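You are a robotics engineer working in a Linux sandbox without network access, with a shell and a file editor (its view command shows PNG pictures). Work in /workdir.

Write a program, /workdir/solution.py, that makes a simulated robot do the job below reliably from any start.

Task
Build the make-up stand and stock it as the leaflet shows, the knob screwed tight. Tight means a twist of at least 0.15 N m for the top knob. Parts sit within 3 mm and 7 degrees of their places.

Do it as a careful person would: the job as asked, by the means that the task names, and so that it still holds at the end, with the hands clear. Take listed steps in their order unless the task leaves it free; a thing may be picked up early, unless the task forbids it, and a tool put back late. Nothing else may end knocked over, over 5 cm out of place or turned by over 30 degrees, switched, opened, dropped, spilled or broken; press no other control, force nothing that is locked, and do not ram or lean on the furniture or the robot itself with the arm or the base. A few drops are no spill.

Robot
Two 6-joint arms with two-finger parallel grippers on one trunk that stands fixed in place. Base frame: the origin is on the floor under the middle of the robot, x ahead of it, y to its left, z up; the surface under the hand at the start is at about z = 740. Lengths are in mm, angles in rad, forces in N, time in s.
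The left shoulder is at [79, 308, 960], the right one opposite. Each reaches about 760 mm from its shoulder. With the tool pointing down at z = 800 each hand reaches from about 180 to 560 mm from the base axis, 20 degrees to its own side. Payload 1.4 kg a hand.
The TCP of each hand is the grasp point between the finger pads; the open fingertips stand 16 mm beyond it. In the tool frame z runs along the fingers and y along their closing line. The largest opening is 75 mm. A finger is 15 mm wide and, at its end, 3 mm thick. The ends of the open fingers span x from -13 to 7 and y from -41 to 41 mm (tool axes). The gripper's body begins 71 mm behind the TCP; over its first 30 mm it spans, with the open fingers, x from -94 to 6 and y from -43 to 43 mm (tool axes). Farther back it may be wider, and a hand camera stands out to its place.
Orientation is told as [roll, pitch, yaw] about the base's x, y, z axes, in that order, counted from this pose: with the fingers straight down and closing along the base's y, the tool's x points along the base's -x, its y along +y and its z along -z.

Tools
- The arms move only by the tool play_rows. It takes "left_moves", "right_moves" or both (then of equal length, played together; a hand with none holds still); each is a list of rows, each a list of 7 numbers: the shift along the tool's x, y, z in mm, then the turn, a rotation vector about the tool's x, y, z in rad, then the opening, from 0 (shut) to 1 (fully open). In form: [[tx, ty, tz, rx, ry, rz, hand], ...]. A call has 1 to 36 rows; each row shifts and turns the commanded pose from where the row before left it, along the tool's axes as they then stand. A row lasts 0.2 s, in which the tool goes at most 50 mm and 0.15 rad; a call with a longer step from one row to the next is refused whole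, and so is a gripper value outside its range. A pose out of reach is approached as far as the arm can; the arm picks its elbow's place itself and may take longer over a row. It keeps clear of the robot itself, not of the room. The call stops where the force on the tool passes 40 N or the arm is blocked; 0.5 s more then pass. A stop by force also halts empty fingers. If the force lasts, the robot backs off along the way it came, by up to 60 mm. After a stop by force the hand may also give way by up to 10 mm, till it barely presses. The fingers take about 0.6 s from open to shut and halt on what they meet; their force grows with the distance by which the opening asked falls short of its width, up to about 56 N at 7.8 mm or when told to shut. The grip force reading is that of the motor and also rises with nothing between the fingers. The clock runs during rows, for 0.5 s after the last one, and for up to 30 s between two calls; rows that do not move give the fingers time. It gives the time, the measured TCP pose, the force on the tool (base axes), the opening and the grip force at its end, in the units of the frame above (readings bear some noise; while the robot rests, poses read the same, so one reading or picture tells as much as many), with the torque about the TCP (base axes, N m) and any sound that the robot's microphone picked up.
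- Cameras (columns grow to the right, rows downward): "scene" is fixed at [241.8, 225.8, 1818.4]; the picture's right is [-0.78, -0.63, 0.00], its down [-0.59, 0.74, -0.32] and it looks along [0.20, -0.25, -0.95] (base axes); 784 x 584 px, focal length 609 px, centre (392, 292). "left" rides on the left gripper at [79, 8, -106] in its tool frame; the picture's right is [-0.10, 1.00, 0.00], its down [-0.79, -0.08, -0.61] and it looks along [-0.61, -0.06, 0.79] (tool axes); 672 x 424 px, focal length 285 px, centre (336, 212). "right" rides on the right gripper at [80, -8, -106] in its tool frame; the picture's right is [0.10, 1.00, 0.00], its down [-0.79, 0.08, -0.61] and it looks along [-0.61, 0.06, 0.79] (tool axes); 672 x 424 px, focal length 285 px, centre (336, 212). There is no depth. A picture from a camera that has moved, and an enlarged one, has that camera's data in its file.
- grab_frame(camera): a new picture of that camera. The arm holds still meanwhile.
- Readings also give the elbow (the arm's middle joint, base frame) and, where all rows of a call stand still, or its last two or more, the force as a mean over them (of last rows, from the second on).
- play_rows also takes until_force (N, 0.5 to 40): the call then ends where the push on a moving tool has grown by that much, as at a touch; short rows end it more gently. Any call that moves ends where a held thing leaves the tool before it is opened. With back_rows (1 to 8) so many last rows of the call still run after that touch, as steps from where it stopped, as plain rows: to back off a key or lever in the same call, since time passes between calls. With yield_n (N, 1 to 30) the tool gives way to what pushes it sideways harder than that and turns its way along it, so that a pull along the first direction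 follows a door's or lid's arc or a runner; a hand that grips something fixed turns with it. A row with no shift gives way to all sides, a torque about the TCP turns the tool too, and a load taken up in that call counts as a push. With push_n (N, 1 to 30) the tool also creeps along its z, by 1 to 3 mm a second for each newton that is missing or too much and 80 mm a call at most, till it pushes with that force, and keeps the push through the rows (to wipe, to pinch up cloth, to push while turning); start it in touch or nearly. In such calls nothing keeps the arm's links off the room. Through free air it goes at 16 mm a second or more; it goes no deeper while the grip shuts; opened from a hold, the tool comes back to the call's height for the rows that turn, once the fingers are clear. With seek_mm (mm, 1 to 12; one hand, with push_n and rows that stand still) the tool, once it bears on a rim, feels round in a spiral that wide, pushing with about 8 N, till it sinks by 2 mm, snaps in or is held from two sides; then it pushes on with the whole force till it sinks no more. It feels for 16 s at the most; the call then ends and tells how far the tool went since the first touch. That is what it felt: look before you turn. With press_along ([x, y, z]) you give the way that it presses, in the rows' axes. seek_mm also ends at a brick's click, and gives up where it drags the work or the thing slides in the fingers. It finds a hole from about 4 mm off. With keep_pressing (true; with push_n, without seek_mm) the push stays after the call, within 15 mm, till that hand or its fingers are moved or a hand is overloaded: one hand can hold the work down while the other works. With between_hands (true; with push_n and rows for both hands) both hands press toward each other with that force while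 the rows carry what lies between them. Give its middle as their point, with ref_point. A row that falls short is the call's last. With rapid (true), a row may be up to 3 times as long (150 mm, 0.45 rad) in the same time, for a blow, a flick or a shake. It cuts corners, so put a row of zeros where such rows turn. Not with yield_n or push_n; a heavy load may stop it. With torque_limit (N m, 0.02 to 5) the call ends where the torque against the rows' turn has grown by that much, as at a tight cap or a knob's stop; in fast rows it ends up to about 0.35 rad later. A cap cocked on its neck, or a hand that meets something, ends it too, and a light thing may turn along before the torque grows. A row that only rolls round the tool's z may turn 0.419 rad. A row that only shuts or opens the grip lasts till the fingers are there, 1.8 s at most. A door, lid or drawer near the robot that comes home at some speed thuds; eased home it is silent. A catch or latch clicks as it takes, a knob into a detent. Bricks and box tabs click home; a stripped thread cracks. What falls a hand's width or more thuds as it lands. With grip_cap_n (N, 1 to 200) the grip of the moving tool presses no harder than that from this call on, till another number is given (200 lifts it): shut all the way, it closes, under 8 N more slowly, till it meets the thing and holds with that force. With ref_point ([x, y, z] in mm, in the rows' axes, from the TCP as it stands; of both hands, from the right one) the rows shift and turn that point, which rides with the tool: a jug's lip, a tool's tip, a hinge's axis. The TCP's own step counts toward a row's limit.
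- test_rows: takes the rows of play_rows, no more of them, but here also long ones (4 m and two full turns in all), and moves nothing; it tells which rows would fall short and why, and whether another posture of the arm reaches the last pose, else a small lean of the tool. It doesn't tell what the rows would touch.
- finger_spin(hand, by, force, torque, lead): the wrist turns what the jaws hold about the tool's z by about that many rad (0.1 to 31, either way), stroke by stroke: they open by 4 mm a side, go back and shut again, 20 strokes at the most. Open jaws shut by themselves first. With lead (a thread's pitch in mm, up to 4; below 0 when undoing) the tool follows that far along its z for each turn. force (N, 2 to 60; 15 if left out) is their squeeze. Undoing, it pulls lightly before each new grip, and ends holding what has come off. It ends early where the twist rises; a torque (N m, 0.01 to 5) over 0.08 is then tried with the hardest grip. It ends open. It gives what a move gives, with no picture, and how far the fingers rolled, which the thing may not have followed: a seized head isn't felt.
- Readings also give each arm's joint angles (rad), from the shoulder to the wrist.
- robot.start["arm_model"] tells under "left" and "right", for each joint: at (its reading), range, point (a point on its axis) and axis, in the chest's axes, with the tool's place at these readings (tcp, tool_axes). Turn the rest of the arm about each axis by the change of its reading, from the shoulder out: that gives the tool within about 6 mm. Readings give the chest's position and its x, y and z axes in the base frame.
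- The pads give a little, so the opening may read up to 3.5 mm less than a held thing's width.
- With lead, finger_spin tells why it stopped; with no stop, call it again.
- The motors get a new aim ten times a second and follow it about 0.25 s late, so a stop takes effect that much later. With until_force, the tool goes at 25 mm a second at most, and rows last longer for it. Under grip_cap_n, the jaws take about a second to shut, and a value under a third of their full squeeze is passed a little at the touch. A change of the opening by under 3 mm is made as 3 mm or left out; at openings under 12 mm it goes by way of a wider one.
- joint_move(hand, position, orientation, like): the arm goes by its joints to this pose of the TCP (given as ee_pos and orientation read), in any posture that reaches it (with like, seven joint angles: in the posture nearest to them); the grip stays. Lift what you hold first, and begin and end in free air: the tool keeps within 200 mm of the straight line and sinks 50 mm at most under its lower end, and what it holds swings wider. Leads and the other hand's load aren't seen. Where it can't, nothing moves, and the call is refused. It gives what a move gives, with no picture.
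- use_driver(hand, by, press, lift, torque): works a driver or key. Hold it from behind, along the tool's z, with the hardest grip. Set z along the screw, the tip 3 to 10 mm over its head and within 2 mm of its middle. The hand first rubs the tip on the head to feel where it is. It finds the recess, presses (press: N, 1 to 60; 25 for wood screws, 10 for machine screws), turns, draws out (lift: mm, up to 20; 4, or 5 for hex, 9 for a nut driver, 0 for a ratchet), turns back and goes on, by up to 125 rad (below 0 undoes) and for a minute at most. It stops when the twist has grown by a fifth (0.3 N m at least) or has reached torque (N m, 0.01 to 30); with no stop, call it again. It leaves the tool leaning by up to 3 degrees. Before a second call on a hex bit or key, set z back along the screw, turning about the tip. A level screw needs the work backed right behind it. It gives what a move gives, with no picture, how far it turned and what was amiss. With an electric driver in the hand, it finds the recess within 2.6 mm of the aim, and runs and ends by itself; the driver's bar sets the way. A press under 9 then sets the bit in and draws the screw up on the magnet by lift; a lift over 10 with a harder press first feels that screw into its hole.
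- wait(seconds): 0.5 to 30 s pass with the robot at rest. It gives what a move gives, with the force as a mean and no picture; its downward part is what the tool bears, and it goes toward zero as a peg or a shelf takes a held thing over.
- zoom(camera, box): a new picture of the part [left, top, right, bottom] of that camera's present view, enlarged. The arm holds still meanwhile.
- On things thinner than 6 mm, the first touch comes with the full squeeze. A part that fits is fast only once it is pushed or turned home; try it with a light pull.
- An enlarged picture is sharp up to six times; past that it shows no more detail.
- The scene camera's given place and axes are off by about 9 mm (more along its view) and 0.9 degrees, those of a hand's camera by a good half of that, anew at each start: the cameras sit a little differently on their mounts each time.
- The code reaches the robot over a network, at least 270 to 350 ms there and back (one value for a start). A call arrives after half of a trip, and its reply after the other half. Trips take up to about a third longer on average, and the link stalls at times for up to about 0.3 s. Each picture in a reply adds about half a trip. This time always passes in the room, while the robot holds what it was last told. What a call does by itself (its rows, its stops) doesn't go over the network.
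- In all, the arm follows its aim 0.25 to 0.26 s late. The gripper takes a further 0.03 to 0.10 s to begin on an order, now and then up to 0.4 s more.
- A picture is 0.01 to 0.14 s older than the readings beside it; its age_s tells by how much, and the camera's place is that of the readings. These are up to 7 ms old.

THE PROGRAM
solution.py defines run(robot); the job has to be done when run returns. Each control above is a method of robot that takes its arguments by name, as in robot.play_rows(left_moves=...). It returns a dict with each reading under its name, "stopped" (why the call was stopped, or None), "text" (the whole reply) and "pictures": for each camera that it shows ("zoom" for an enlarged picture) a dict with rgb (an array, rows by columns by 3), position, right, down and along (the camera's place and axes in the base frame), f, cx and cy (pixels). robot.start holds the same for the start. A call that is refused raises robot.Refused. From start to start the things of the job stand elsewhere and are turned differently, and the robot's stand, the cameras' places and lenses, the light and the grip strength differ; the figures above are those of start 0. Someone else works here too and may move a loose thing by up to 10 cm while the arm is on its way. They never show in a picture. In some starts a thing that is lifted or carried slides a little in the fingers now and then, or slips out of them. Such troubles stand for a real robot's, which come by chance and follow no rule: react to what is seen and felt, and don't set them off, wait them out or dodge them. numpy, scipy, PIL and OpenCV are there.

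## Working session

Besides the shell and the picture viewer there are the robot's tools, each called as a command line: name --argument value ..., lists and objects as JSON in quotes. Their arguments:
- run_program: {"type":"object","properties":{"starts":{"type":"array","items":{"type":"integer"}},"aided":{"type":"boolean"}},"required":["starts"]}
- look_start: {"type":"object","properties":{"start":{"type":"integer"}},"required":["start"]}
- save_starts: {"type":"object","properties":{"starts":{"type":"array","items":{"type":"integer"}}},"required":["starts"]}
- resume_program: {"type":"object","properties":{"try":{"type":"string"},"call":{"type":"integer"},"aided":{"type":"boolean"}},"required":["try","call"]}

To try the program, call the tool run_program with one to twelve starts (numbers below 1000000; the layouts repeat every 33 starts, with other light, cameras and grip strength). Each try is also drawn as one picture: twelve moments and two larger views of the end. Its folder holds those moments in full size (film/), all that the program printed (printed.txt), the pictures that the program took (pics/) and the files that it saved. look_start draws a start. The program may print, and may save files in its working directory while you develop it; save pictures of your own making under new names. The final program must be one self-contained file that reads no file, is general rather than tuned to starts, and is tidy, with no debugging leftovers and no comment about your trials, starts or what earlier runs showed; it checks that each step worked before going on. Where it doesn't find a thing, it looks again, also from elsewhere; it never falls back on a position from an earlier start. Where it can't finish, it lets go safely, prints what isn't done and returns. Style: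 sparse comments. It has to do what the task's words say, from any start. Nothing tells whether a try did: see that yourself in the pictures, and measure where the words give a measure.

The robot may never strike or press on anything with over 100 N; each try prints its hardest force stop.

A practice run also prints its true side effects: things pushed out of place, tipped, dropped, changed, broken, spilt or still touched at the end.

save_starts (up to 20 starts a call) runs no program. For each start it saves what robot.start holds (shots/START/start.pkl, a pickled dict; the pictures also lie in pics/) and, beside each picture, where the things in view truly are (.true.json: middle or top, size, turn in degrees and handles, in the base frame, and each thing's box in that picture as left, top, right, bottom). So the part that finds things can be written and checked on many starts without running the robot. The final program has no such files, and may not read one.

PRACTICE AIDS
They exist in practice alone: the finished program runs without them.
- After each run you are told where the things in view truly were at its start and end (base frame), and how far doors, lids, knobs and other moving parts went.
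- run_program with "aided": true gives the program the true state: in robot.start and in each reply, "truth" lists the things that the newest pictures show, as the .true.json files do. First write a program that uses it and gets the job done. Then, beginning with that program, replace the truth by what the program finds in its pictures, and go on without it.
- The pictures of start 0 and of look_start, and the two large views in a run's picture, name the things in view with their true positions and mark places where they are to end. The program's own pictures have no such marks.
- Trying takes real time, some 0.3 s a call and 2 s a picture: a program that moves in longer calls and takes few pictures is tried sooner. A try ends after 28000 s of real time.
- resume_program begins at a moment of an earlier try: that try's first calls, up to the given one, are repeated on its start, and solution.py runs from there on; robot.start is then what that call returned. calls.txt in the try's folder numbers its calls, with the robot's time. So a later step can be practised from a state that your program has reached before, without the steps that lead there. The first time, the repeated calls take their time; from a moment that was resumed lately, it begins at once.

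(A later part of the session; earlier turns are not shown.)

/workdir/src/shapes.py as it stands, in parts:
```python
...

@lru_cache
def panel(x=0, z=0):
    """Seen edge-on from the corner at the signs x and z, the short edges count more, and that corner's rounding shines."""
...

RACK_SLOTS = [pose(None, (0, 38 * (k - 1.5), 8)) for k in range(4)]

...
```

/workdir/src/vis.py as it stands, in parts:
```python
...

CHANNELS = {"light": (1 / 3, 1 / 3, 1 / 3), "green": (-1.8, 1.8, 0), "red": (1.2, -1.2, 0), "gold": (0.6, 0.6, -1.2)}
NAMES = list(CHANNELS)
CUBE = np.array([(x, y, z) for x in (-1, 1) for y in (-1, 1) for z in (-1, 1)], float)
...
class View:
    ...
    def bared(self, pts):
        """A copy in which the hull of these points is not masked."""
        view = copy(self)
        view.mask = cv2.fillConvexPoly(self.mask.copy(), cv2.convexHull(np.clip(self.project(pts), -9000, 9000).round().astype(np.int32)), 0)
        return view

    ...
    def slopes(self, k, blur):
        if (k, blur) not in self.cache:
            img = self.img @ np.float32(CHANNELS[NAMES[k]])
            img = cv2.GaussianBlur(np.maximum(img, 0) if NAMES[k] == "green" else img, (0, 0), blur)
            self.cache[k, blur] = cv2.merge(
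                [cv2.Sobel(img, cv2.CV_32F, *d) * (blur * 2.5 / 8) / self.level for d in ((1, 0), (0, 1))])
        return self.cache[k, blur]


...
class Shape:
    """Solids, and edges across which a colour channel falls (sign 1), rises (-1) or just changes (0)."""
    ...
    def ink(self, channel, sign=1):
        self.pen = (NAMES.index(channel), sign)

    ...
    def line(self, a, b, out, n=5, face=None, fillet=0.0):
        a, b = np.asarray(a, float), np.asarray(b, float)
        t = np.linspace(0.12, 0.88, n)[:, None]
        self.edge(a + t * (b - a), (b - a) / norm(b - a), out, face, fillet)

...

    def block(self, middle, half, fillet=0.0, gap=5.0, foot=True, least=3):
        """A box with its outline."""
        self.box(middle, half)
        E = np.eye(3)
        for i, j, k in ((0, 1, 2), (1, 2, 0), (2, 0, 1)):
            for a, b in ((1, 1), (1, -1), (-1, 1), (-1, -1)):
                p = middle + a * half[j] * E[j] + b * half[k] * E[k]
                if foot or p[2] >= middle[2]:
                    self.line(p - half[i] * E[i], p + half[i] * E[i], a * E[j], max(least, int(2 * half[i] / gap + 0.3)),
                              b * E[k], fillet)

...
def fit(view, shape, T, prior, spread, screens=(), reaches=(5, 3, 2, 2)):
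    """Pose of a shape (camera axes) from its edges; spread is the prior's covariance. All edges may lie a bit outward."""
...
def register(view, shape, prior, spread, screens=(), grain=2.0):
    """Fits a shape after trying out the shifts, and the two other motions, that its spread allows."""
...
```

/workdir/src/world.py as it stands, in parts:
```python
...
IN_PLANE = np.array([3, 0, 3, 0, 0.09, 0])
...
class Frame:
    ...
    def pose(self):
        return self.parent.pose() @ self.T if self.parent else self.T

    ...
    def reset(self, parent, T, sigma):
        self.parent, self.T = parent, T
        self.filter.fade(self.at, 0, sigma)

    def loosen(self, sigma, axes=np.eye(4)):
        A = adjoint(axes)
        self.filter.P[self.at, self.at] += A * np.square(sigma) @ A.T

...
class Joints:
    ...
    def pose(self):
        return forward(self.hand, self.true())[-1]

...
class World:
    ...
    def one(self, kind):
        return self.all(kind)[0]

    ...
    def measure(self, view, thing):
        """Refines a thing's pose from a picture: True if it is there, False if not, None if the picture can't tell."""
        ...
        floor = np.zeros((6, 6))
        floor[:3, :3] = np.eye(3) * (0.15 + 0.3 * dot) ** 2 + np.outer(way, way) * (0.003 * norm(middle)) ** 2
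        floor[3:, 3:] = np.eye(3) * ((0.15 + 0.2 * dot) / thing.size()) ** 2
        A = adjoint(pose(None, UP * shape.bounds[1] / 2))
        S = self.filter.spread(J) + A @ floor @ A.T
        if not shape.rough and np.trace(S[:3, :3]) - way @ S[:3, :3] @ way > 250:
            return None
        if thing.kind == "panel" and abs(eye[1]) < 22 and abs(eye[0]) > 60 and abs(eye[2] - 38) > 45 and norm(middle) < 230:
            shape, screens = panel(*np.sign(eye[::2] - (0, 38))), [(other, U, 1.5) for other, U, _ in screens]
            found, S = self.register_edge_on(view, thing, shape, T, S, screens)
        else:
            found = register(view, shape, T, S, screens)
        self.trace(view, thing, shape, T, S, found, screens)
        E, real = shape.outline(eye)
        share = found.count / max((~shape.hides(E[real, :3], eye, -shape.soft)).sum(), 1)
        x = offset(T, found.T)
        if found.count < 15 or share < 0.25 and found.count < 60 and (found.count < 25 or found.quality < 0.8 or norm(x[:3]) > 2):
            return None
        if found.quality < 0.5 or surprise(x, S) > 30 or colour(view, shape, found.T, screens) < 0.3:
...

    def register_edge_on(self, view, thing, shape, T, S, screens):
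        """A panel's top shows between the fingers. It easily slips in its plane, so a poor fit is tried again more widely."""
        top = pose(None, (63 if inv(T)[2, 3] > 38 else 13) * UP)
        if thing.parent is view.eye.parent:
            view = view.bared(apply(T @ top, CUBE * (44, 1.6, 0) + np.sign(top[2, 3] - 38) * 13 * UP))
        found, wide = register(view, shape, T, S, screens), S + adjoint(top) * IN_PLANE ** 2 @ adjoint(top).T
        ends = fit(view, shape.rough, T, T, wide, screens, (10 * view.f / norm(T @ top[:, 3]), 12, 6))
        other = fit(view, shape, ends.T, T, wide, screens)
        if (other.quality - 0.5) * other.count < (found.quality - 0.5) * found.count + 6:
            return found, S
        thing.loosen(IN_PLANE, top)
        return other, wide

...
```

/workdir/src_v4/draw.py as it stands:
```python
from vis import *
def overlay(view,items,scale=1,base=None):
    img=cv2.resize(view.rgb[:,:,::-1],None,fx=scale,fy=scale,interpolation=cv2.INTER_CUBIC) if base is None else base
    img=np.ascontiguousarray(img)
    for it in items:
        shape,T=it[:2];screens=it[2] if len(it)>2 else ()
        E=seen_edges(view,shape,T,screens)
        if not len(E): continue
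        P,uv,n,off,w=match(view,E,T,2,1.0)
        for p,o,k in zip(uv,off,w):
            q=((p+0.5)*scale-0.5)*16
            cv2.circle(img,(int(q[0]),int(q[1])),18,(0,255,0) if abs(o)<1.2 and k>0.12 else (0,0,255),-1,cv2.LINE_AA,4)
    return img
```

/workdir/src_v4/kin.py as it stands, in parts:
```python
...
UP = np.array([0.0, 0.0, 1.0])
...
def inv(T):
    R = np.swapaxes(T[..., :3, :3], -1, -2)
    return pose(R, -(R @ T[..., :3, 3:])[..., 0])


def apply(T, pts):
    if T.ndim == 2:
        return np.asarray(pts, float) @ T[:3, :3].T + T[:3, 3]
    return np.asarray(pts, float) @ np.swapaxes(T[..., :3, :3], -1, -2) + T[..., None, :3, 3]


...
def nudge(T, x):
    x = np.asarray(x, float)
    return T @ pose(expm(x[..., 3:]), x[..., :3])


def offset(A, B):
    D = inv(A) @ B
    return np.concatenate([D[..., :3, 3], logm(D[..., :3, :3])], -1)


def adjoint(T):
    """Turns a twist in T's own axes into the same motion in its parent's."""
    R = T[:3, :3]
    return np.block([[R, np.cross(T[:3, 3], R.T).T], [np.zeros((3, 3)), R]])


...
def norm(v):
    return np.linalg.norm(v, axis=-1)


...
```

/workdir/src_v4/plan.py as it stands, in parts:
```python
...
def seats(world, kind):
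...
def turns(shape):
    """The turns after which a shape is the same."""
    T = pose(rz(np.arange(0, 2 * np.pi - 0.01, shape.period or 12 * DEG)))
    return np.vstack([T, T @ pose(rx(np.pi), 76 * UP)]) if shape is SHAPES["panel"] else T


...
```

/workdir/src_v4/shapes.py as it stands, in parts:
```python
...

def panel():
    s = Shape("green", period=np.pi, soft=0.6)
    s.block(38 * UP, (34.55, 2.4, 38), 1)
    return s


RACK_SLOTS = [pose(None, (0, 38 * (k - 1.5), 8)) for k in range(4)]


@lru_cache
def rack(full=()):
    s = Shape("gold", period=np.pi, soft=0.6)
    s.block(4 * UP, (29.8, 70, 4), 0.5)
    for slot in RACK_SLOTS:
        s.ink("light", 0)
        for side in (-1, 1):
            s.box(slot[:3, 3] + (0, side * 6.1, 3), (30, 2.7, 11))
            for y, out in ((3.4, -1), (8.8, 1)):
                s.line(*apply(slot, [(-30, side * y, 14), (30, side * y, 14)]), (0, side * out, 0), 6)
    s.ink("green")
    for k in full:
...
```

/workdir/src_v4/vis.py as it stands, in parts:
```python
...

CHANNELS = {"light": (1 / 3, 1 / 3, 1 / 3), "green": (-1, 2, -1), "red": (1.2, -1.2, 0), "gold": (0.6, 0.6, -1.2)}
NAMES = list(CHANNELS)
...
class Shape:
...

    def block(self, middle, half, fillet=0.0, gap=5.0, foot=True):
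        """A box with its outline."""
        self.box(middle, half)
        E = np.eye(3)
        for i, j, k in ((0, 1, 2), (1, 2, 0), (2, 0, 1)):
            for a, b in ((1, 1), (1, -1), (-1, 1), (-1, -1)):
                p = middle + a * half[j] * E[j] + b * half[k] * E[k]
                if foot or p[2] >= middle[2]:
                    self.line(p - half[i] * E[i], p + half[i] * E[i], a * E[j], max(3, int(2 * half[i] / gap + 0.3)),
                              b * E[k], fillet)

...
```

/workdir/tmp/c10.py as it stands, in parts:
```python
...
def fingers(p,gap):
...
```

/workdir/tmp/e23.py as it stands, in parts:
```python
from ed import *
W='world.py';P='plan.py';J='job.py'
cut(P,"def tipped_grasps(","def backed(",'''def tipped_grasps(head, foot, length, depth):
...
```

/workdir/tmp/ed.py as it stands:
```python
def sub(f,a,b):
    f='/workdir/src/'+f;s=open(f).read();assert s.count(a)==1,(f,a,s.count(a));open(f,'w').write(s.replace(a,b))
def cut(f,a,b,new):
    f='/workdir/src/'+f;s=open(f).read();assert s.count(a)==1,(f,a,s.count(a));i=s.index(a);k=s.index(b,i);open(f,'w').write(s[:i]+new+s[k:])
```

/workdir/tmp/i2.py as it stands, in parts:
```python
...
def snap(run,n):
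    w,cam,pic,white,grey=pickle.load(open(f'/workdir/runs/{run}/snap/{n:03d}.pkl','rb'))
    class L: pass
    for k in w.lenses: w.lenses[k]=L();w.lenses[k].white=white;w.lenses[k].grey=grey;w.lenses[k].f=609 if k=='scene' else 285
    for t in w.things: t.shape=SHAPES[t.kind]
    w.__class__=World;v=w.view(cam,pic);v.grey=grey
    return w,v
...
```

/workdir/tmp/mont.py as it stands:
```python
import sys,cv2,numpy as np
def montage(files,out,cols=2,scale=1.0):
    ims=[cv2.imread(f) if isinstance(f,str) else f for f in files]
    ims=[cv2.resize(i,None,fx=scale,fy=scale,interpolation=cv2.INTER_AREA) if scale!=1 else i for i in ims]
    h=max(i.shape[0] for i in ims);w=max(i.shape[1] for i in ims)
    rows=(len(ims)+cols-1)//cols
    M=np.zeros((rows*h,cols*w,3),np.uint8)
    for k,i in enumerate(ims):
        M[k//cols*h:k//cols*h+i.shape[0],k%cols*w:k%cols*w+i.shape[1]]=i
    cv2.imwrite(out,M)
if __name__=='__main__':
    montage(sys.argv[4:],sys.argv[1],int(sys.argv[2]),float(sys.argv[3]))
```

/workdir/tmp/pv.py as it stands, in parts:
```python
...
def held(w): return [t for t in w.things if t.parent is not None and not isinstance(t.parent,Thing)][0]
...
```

View /workdir/tmp/m.png

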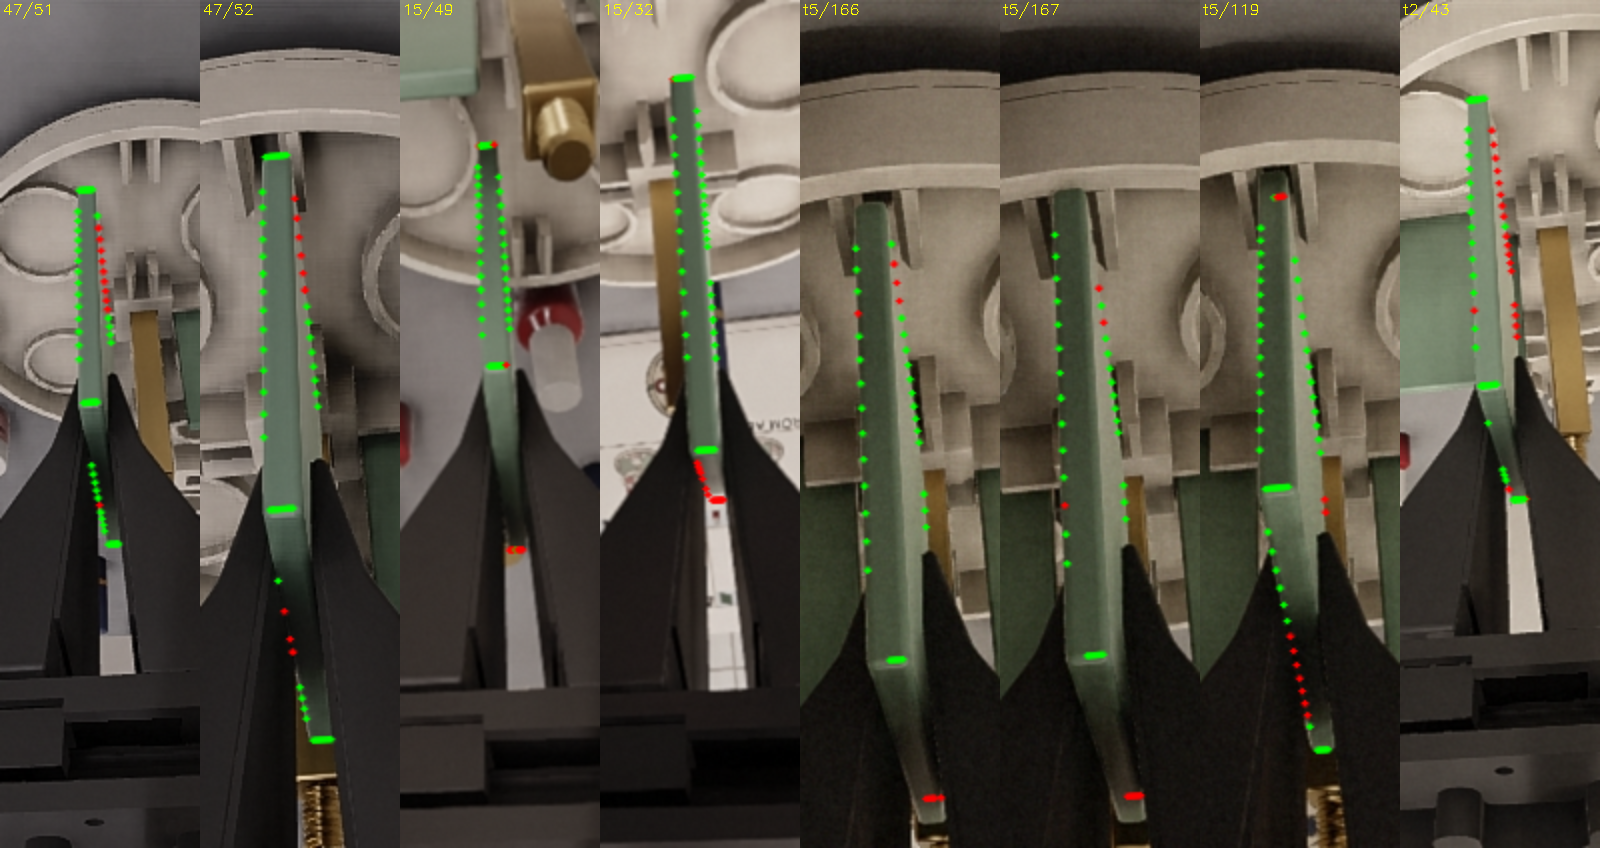

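```bash
cd /workdir; cat > tmp/e1.py <<'E'
from ed import *
sub('vis.py','"green": (-1.8, 1.8, 0)','"green": (-1, 2, -1)')
sub('vis.py','''"gold": (0.6, 0.6, -1.2)}''','''"gold": (0.6, 0.6, -1.2),
            "mint": (-2.2, 2.2, 0)}''')
sub('vis.py','NAMES[k] == "green"','NAMES[k] == "mint"')
sub('vis.py','''    def block(self, middle, half, fillet=0.0, gap=5.0, foot=True, least=3):''','''    def block(self, middle, half, fillet=0.0, gap=5.0, foot=True):''')
sub('vis.py','''a * E[j], max(least, int(2 * half[i] / gap + 0.3)),''','''a * E[j], max(3, int(2 * half[i] / gap + 0.3)),''')
cut('shapes.py','''@lru_cache
def panel(x=0''','''RACK_SLOTS =''','''def panel():
    s = Shape("green", period=np.pi, soft=0.6)
    s.block(38 * UP, (34.55, 2.4, 38), 1)
    return s


@lru_cache
def edge_on(x, z, ends_only=False):
    """A panel seen from the corner at the signs x and z. Only its short edges tell its length; the nearest one shines."""
    s = panel()
    s.corners = s.corners[(np.abs(s.corners[:, 4]) < 0.5) & (not ends_only)]
    s.ink("mint")
    for a, b in ((x, -z), (-x, z)):
        s.line((34.55 * a, -2, 38 + 38 * b), (34.55 * a, 2, 38 + 38 * b), (a, 0, 0), 10, b * UP, 1)
    s.ink("light", -1)
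    s.line((34.55 * x, -2, 38 + 37.45 * z), (34.55 * x, 2, 38 + 37.45 * z), z * UP, 11)
    return s


''')
sub('world.py','''            shape, screens = panel(*np.sign(eye[::2] - (0, 38))), [(other, U, 1.5) for other, U, _ in screens]
            found, S = self.register_edge_on(view, thing, shape, T, S, screens)
''','''            corner, screens = np.sign(eye[::2] - (0, 38)), [(other, U, 1.5) for other, U, _ in screens]
            shape, (found, S) = edge_on(*corner), self.register_edge_on(view, thing, corner, T, S, screens)
''')
cut('world.py','''    def register_edge_on''','''        if (other.quality''','''    def register_edge_on(self, view, thing, corner, T, S, screens):
        """A panel's top shows between the fingers. It easily slips in its plane, so a wider fit is tried as well."""
        shape, top = edge_on(*corner), pose(None, (38 + 25 * corner[1]) * UP)
        if thing.parent is view.eye.parent:
            view = view.bared(apply(T @ top, CUBE * (44, 1.6, 0) + 13 * corner[1] * UP))
        wide = S + adjoint(top) * IN_PLANE ** 2 @ adjoint(top).T
        ends = fit(view, edge_on(*corner, True), T, T, wide, screens, (11 * view.f / norm(T @ top[:, 3]), 12, 6))
        found, other = register(view, shape, T, S, screens), fit(view, shape, ends.T, T, wide, screens)
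''')
E
PYTHONPATH=/workdir/tmp python tmp/e1.py; OMP_NUM_THREADS=1 python tmp/pw.py | cut -c1-90 | head -30
cat > tmp/py.py <<'E'
import sys,re;sys.path.insert(0,'/workdir/src');sys.path.insert(0,'/workdir/tmp')
from pv import *
from draw import overlay
def seq(run,ns):
    T0=None;ims=[]
    for n in ns:
        w,v=snap(run,n);rec={}
        def trace(view,thing,shape,T,S,f,screens): rec[thing]=(shape,T,S,f,screens)
        w.trace=trace;t=held(w);old=t.T.copy()
        if T0 is not None: t.reset(t.parent,T0,np.full(6,.001));t.loosen(SLIP*1.2,inv(t.T))
        w.measure(v,w.one('large tier'));r=w.measure(v,t);T0=t.T.copy()
        ss=[offset(s.pose(),t.pose()@u) for s in seats(w,'panel') for u in turns(t.shape)];x=min(ss,key=lambda x:norm(x[:2])+30*norm(x[3:]))
        P=apply(nudge(pose(),x),np.array([(34.55,0,0),(-34.55,0,0)]))
        if t in rec:
            shape,T,S,f,scr=rec[t];print(n,r,'%.2f'%f.quality,f.count,'wide' if np.trace(S[3:,3:])>.008 else '','in grip',inv(T0)[:3,3],'outer',P[0],'inner',P[1],'tip %.1f'%np.degrees(x[4]))
if __name__=='__main__':
    for a in sys.argv[1:]:
        run,lo,hi=a.split(':');print(run);seq(run,range(int(lo),int(hi)+1))
E
OMP_NUM_THREADS=1 python tmp/py.py 033_start2:30:37 033_start17:72:90 033_start5:163:167 032_start47:50:57 033_start10:79:87
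```

```text
685
Thingrac 105 [ 91.  96.  97.  99. 100.] wide 1 False 0
Thinglar 62 [ 0. 65. 87. 96. 98.] wide 0 False 0
NoneType 4 [83. 84. 85. 92. 99.] wide 3 False 0
Frame 365 [59. 80. 89. 95. 98.] wide 15 False 0
033_start3 32 Thingrac True 0.89 73 [ 1.1  0.  -0.8] [ 0.  -0.6  0.1]
033_start5 52 Frame True 0.86 64 [ 3.1  0.2 -0.2] [ 0.2 -0.2  0.3]
033_start5 53 Frame True 0.94 64 [ 2.8  0.1 -1.3] [0.2 0.3 0.1]
033_start5 104 Frame True 0.89 76 [ 4.3  0.  -6.3] [ 0.1 -3.7 -0.2]
033_start5 163 Frame True 1.00 47 [ 1.4 -0.2  5.2] [0.  1.6 0.3]
033_start5 164 Frame True 0.98 48 [0.9 0.2 5. ] [0.3 1.7 0.1]
033_start5 166 Frame True 0.78 45 [-2.9  0.2  4.5] [ 0.3  4.1 -0. ]
033_start5 167 Frame True 0.97 34 [-2.1  0.3  4.7] [ 0.4  3.5 -0. ]
033_start10 31 Frame True 0.97 63 [ 4.1  0.  -0.6] [ 0.  -0.3  0.4]
033_start10 32 Frame True 0.98 63 [ 4.1  0.2 -0.7] [ 0.2 -0.2  0.3]
032_start15 40 Frame True 0.85 66 [3.  0.2 1.5] [ 0.2 -1.1  0.1]
032_start18 35 Frame True 1.00 64 [ 2.4  0.2 -0.1] [0.2 0.8 0.3]
032_start47 51 Frame True 0.97 68 [-2.2  0.2 -5.4] [0.2 2.5 0. ]
032_start47 52 Frame True 0.88 64 [-1.8  0.1 -5.7] [ 0.3  2.6 -0.2]
033_start2
30 True 0.97 66  in grip [-1.  -0.  63.5] outer [346.5 -12.5  11.6] inner [277.7 -18.3  11.7] tip 0.1
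31 True 0.90 67  in grip [-0.7  0.  63.8] outer [ 44.4 -15.1  59.3] inner [-24.4 -13.8  65.5] tip 5.2
32 True 0.95 65  in grip [-0.7 -0.  63.8] outer [32.2  1.1 21.6] inner [-36.5   1.   28.7] tip 5.9
33 True 0.94 53  in grip [-0.7  0.  63.7] outer [29.1 -0.   8.5] inner [-39.5  -0.6  16.5] tip 6.7
34 True 0.98 51  in grip [-0.8  0.  63.7] outer [27.9  0.3  5.9] inner [-40.4  -0.4  16.4] tip 8.8
35 True 0.92 49  in grip [-0.8  0.  63.7] outer [27.6  0.6  5.2] inner [-40.5  -0.3  16.9] tip 9.8
36 True 0.90 51  in grip [-0.8  0.1 63.6] outer [27.9  0.7  4.7] inner [-40.1  -0.6  17.1] tip 10.4
37 True 0.98 45  in grip [-0.9  0.1 63.6] outer [32.6  0.8  0.6] inner [-35.3  -0.5  13.2] tip 10.5
033_start17
72 True 1.00 56  in grip [-14.3   0.1  62. ] outer [342.8  67.8  12.8] inner [274.6  56.7  12.5] tip -0.2
73 True 0.93 58  in grip [-14.5   0.1  62.1] outer [ 43.4 -11.7  50.1] inner [-25.4 -13.2  56.8] tip 5.6
74 True 0.98 59  in grip [-14.4   0.1  62. ] outer [32.3  0.8 21.9] inner [-36.5   1.   28.9] tip 5.9
75 True 0.98 46  in grip [-14.4   0.1  62. ] outer [32.2  0.4  9.3] inner [-36.5   0.7  16.3] tip 5.8
76 True 0.98 45  in grip [-14.4   0.2  62. ] outer [31.4  0.3  7.4] inner [-37.2   0.8  15.7] tip 6.9
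77 True 0.98 45  in grip [-14.4   0.2  62. ] outer [31.1  0.4  7.2] inner [-37.4   1.   15.8] tip 7.1
78 True 0.96 45  in grip [-14.4   0.2  62. ] outer [31.1  0.3  6.7] inner [-37.3   0.9  16. ] tip 7.8
79 True 1.00 42  in grip [-14.4   0.2  62. ] outer [34.2 -0.5  4.8] inner [-34.5   0.3  12.5] tip 6.4
80 True 0.95 59  in grip [-14.5   0.2  62.1] outer [39.3  1.3 21. ] inner [-29.7   2.9  24.2] tip 2.6
81 True 0.95 59  in grip [-14.3   0.2  62. ] outer [36.8  0.4 22.8] inner [-32.2   1.6  26. ] tip 2.6
82 True 0.96 45  in grip [-14.3   0.2  62. ] outer [38.3 -0.5 12.4] inner [-30.7   0.8  14.9] tip 2.0
83 True 1.00 46  in grip [-14.3   0.2  62. ] outer [37.4 -0.6 12.8] inner [-31.6   1.1  15.3] tip 2.0
84 True 0.98 45  in grip [-14.3   0.2  62. ] outer [38.3  0.4 13. ] inner [-30.7   2.1  15.8] tip 2.3
85 True 0.95 59  in grip [-14.1   0.2  61.8] outer [37.2 -1.  23.9] inner [-31.8   0.4  27.3] tip 2.8
86 True 0.92 49  in grip [-14.1   0.2  61.8] outer [37.9 -1.1 14.8] inner [-31.1   0.5  17.6] tip 2.3
87 True 0.94 48  in grip [-14.1   0.2  61.8] outer [37.4  0.3 13.8] inner [-31.6   2.2  16.8] tip 2.5
88 True 0.98 46  in grip [-14.2   0.2  61.8] outer [37.   0.1 13.4] inner [-32.    2.2  16.5] tip 2.5
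89 True 0.93 59  in grip [-14.3   0.2  61.9] outer [39.6 -0.9 21.1] inner [-29.4   0.4  24.2] tip 2.6
90 True 0.97 59  in grip [-14.3   0.2  61.9] outer [36.5  0.5 25.5] inner [-32.5   1.7  28.9] tip 2.8
033_start5
163 True 1.00 47 wide in grip [-3.9  0.2 58.3] outer [366.8  31.2   8.4] inner [297.7  31.2  10.5] tip 1.7
164 True 0.83 60  in grip [-3.9  0.2 58.2] outer [44.8 -5.5 60.2] inner [-24.2  -5.8  65.1] tip 4.0
165 True 0.82 62  in grip [-3.8  0.3 58.3] outer [34.3 -0.1 27.3] inner [-34.7   0.1  31.3] tip 3.3
166 True 0.74 50  in grip [-3.8  0.3 58.3] outer [32.7  0.6 15.1] inner [-36.3   0.7  19.3] tip 3.5
167 True 0.79 48  in grip [-3.7  0.3 58.3] outer [34.3  0.  12.5] inner [-34.7   0.   16.5] tip 3.3
032_start47
50 True 0.95 58  in grip [-14.1   0.1  63.2] outer [342.7  78.3  15.2] inner [274.4  88.3  14.8] tip -0.4
51 True 0.99 69 wide in grip [-14.5   0.1  68.3] outer [45.7 17.2 58.9] inner [-23.4  16.3  59.4] tip 0.4
52 True 0.95 59  in grip [-14.9   0.2  68.6] outer [33.9 -2.6 19.5] inner [-35.1  -2.3  20.9] tip 1.1
53 True 0.96 49  in grip [-14.9   0.2  68.7] outer [36.8  1.4 16. ] inner [-32.3   1.6  17. ] tip 0.8
54 True 1.00 46  in grip [-14.9   0.1  68.7] outer [34.3 -0.3 13.6] inner [-34.8  -0.1  15.3] tip 1.4
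55 True 0.95 41  in grip [-14.9   0.1  68.7] outer [34.1 -0.3  3.9] inner [-34.9  -0.2   5.9] tip 1.6
56 True 1.00 38  in grip [-14.9   0.1  68.7] outer [34.5  0.1 -0.2] inner [-34.6  -0.    2.1] tip 1.9
57 True 1.00 33  in grip [-14.9   0.1  68.7] outer [33.9 -0.3 -0.9] inner [-35.2  -0.2  -0.9] tip -0.1
033_start10
79 True 0.98 64  in grip [ 0.4  0.  64.5] outer [343.4 -30.   16.4] inner [274.4 -33.7  15.3] tip -0.9
80 True 0.63 62  in grip [ 0.4  0.  64.5] outer [45.7 21.9 71.4] inner [-23.1  20.8  77.7] tip 5.3
81 True 0.98 62  in grip [ 0.2  0.1 64.7] outer [32.5 -1.8 22.7] inner [-36.2  -1.9  29.5] tip 5.7
82 True 0.92 63  in grip [ 0.3  0.  64.6] outer [32.9  0.9 17.1] inner [-35.8   0.8  24.2] tip 5.9
83 True 0.98 51  in grip [ 0.4  0.  64.5] outer [31.8 -0.5  9.7] inner [-36.9  -0.4  17. ] tip 6.0
84 True 0.98 48  in grip [ 0.5  0.  64.5] outer [31.2  0.4  6.3] inner [-37.3   0.4  15.3] tip 7.5
85 True 0.98 48  in grip [ 0.5  0.  64.5] outer [31.  -0.   5.5] inner [-37.4   0.2  15.6] tip 8.4
86 True 0.98 48  in grip [ 0.6  0.  64.4] outer [31.3 -0.5  4.7] inner [-36.9   0.2  15.9] tip 9.3
87 True 1.00 45  in grip [ 0.8  0.  64.4] outer [34.  -0.1  3.2] inner [-34.2   0.3  14.4] tip 9.3
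```

```bash
cd /workdir; grep -E "^  p(7[0-9]) |^## c1[789][0-9] .*look" runs/033_start3/log.txt | cut -c1-110 | head -22; python tmp/mont.py tmp/m.png 2 1 runs/033_start3/ov/0{71,72,73,77}.jpg
```

```text
## c172 t310 look True True [ 0.9  1.4 18. ] [ 0.  -0.   0.2]
  p70 left f492 rac:0.74/34/s3/d1.4 pan*:1.00/51/s0/d0.1
## c174 t312 look True True [ 0.2  1.6 18.2] [ 0.1 -0.2 -0.1]
  p71 left f492 rac:0.74/34/s2/d0.9 pan*:1.00/51/s0/d0.0
## c176 t315 look True True [ 0.   0.6 17.5] [ 0.1  0.  -0.1]
  p72 left f492 rac:0.70/33/s1/d0.5 pan*:1.00/51/s0/d0.1
## c178 t318 look True True [ 0.5 -4.5 11.9] [-0.8 -0.1 -0.1]
  p73 left f490 rac:0.36/33/s2/d1.1 pan*:1.00/36/s0/d0.4
## c183 t329 look True False [-0.6  2.1 12.4] [-0.3  0.1 -0.3]
  p74 left f492 rac:0.76/34/s2/d1.6 pan*:1.00/51/s0/d0.0
## c186 t334 look True True [-1.1  1.5 18.1] [-0.2  0.1 -0.3]
  p75 left f490 rac:0.82/34/s0/d0.5 pan*:1.00/50/s0/d0.1
## c188 t336 look True True [ 0.4 -2.2 22.2] [-0.2  0.  -0.2]
  p76 left f492 rac:0.73/33/s0/d0.5 pan*:1.00/50/s0/d0.0
## c190 t339 look True True [-0.6  1.1 19.3] [ 0.2  0.2 -0.2]
  p77 left f490 rac:0.71/34/s3/d1.4 pan*:1.00/50/s0/d0.0
## c192 t342 look True True [ 0.5 -3.8 11.9] [-1.  -0.1 -0.1]
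  p78 left f492 rac:0.62/34/s0/d0.6 pan*:1.00/51/s0/d0.5
## c197 t353 look True True [-0.1 -0.9 12. ] [-1.4 -0.2  0.1]
  p79 left f490 rac:0.77/31/s2/d1.2 pan*:1.00/50/s0/d0.1
```

View /workdir/tmp/m.png

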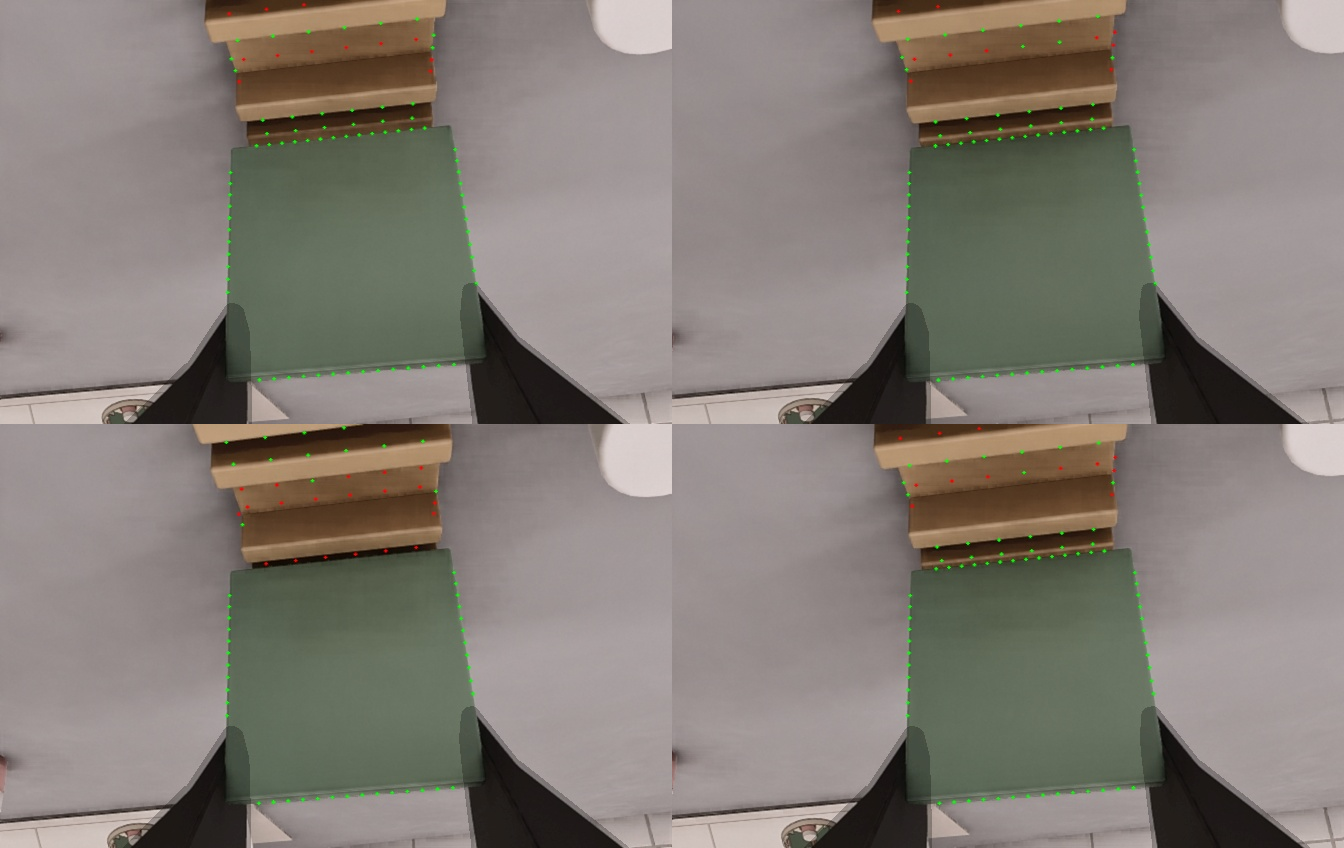

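```bash
cd /workdir; grep -E "^  p(6[3-9]|8[0-2]) " runs/033_start3/log.txt | cut -c1-150; grep -E "^  p(6[0-9]) " runs/033_start5/log.txt | cut -c1-150; python tmp/mont.py tmp/m.png 2 1 runs/033_start3/ov/0{65,68,69}.jpg runs/033_start5/ov/0{61,64,66}.jpg
```

```text
  p63 left f285 lar:0.81/391/s5/d2.2 bas:0.97/71/s1/d0.6 pan:0.86/58/s0/d0.4 pan:0.98/43/s2/d0.8
  p64 scene f692 rac:0.59/196/s5/d1.5 sma:0.96/307/s0/d0.4 bas:0.97/79/s0/d0.6 kno:1.00/50/s0/d0.4 jar:0.83/95/s0/d0.7 jar:0.82/97/s0/d0.5 jar:0.75/97
  p65 left f285 lar:0.86/37/s14/d5.7 rac:0.67/95/s2/d1.2 pan:0.60/50/s1/d0.8 jar:0.81/95/s16/d4.4
  p66 left f556 pan:1.00/50/s24/d4.1
  p67 left f478 pan*:1.00/51/s2/d2.1
  p68 left f285 lar:0.76/79/s2/d2.1 rac:1.00/36/s8/d2.6 pan*:1.00/50/s0/d0.1 pan:0.96/28/s1/d0.5 jar:0.86/96/s2/d1.1 jar:0.00/15/s0/d0.0
  p69 left f492 rac:0.71/34/s8/d2.2 pan*:1.00/51/s0/d0.2
  p80 left f490 rac:1.00/39/s12/d3.2 pan*:1.00/36/s0/d0.0
  p81 left f285 rac:0.99/92/s1/d1.5 pan:1.00/50/s1/d1.0
  p82 scene f692 rac:0.98/128/s1/d1.2 sma:0.95/494/s0/d0.5 bas:0.96/79/s0/d0.3 kno:0.98/50/s0/d0.4 jar:0.83/95/s0/d0.7 jar:0.75/97/s0/d0.7 jar:0.71/97
  p60 scene f741 rac:0.98/196/s23/d3.2 sma:0.97/518/s1/d0.6 bas:0.96/73/s1/d0.7 kno:1.00/46/s0/d0.3 jar:0.78/96/s0/d0.7 jar:0.77/96/s0/d0.7 jar:0.72/9
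  p61 left f285 rac:0.97/94/s7/d2.8 kno:0.98/52/s2/d1.7 pan:1.00/50/s0/d0.2 jar:0.90/96/s0/d0.5 jar:0.69/36/s1/d0.6
  p62 left f592 pan:1.00/47/s1/d0.8
  p63 left f501 pan*:1.00/50/s1/d0.4
  p64 left f285 lar:1.00/19/s2/d2.2 rac:0.91/43/s6/d2.4 kno:0.98/52/s4/d2.6 pan*:1.00/50/s0/d0.2 jar:0.89/95/s0/d0.5
  p65 left f479 rac:0.74/42/s1/d0.9 pan*:1.00/50/s0/d0.1
  p66 left f478 rac:0.72/40/s3/d1.3 pan*:1.00/50/s0/d0.1
  p67 left f478 rac:0.94/35/s2/d1.1 pan*:1.00/36/s0/d0.2
  p68 left f478 rac:0.76/41/s3/d1.7 pan*:1.00/50/s0/d0.1
  p69 left f478 rac:0.57/35/s3/d1.6 pan*:1.00/50/s0/d0.0
```

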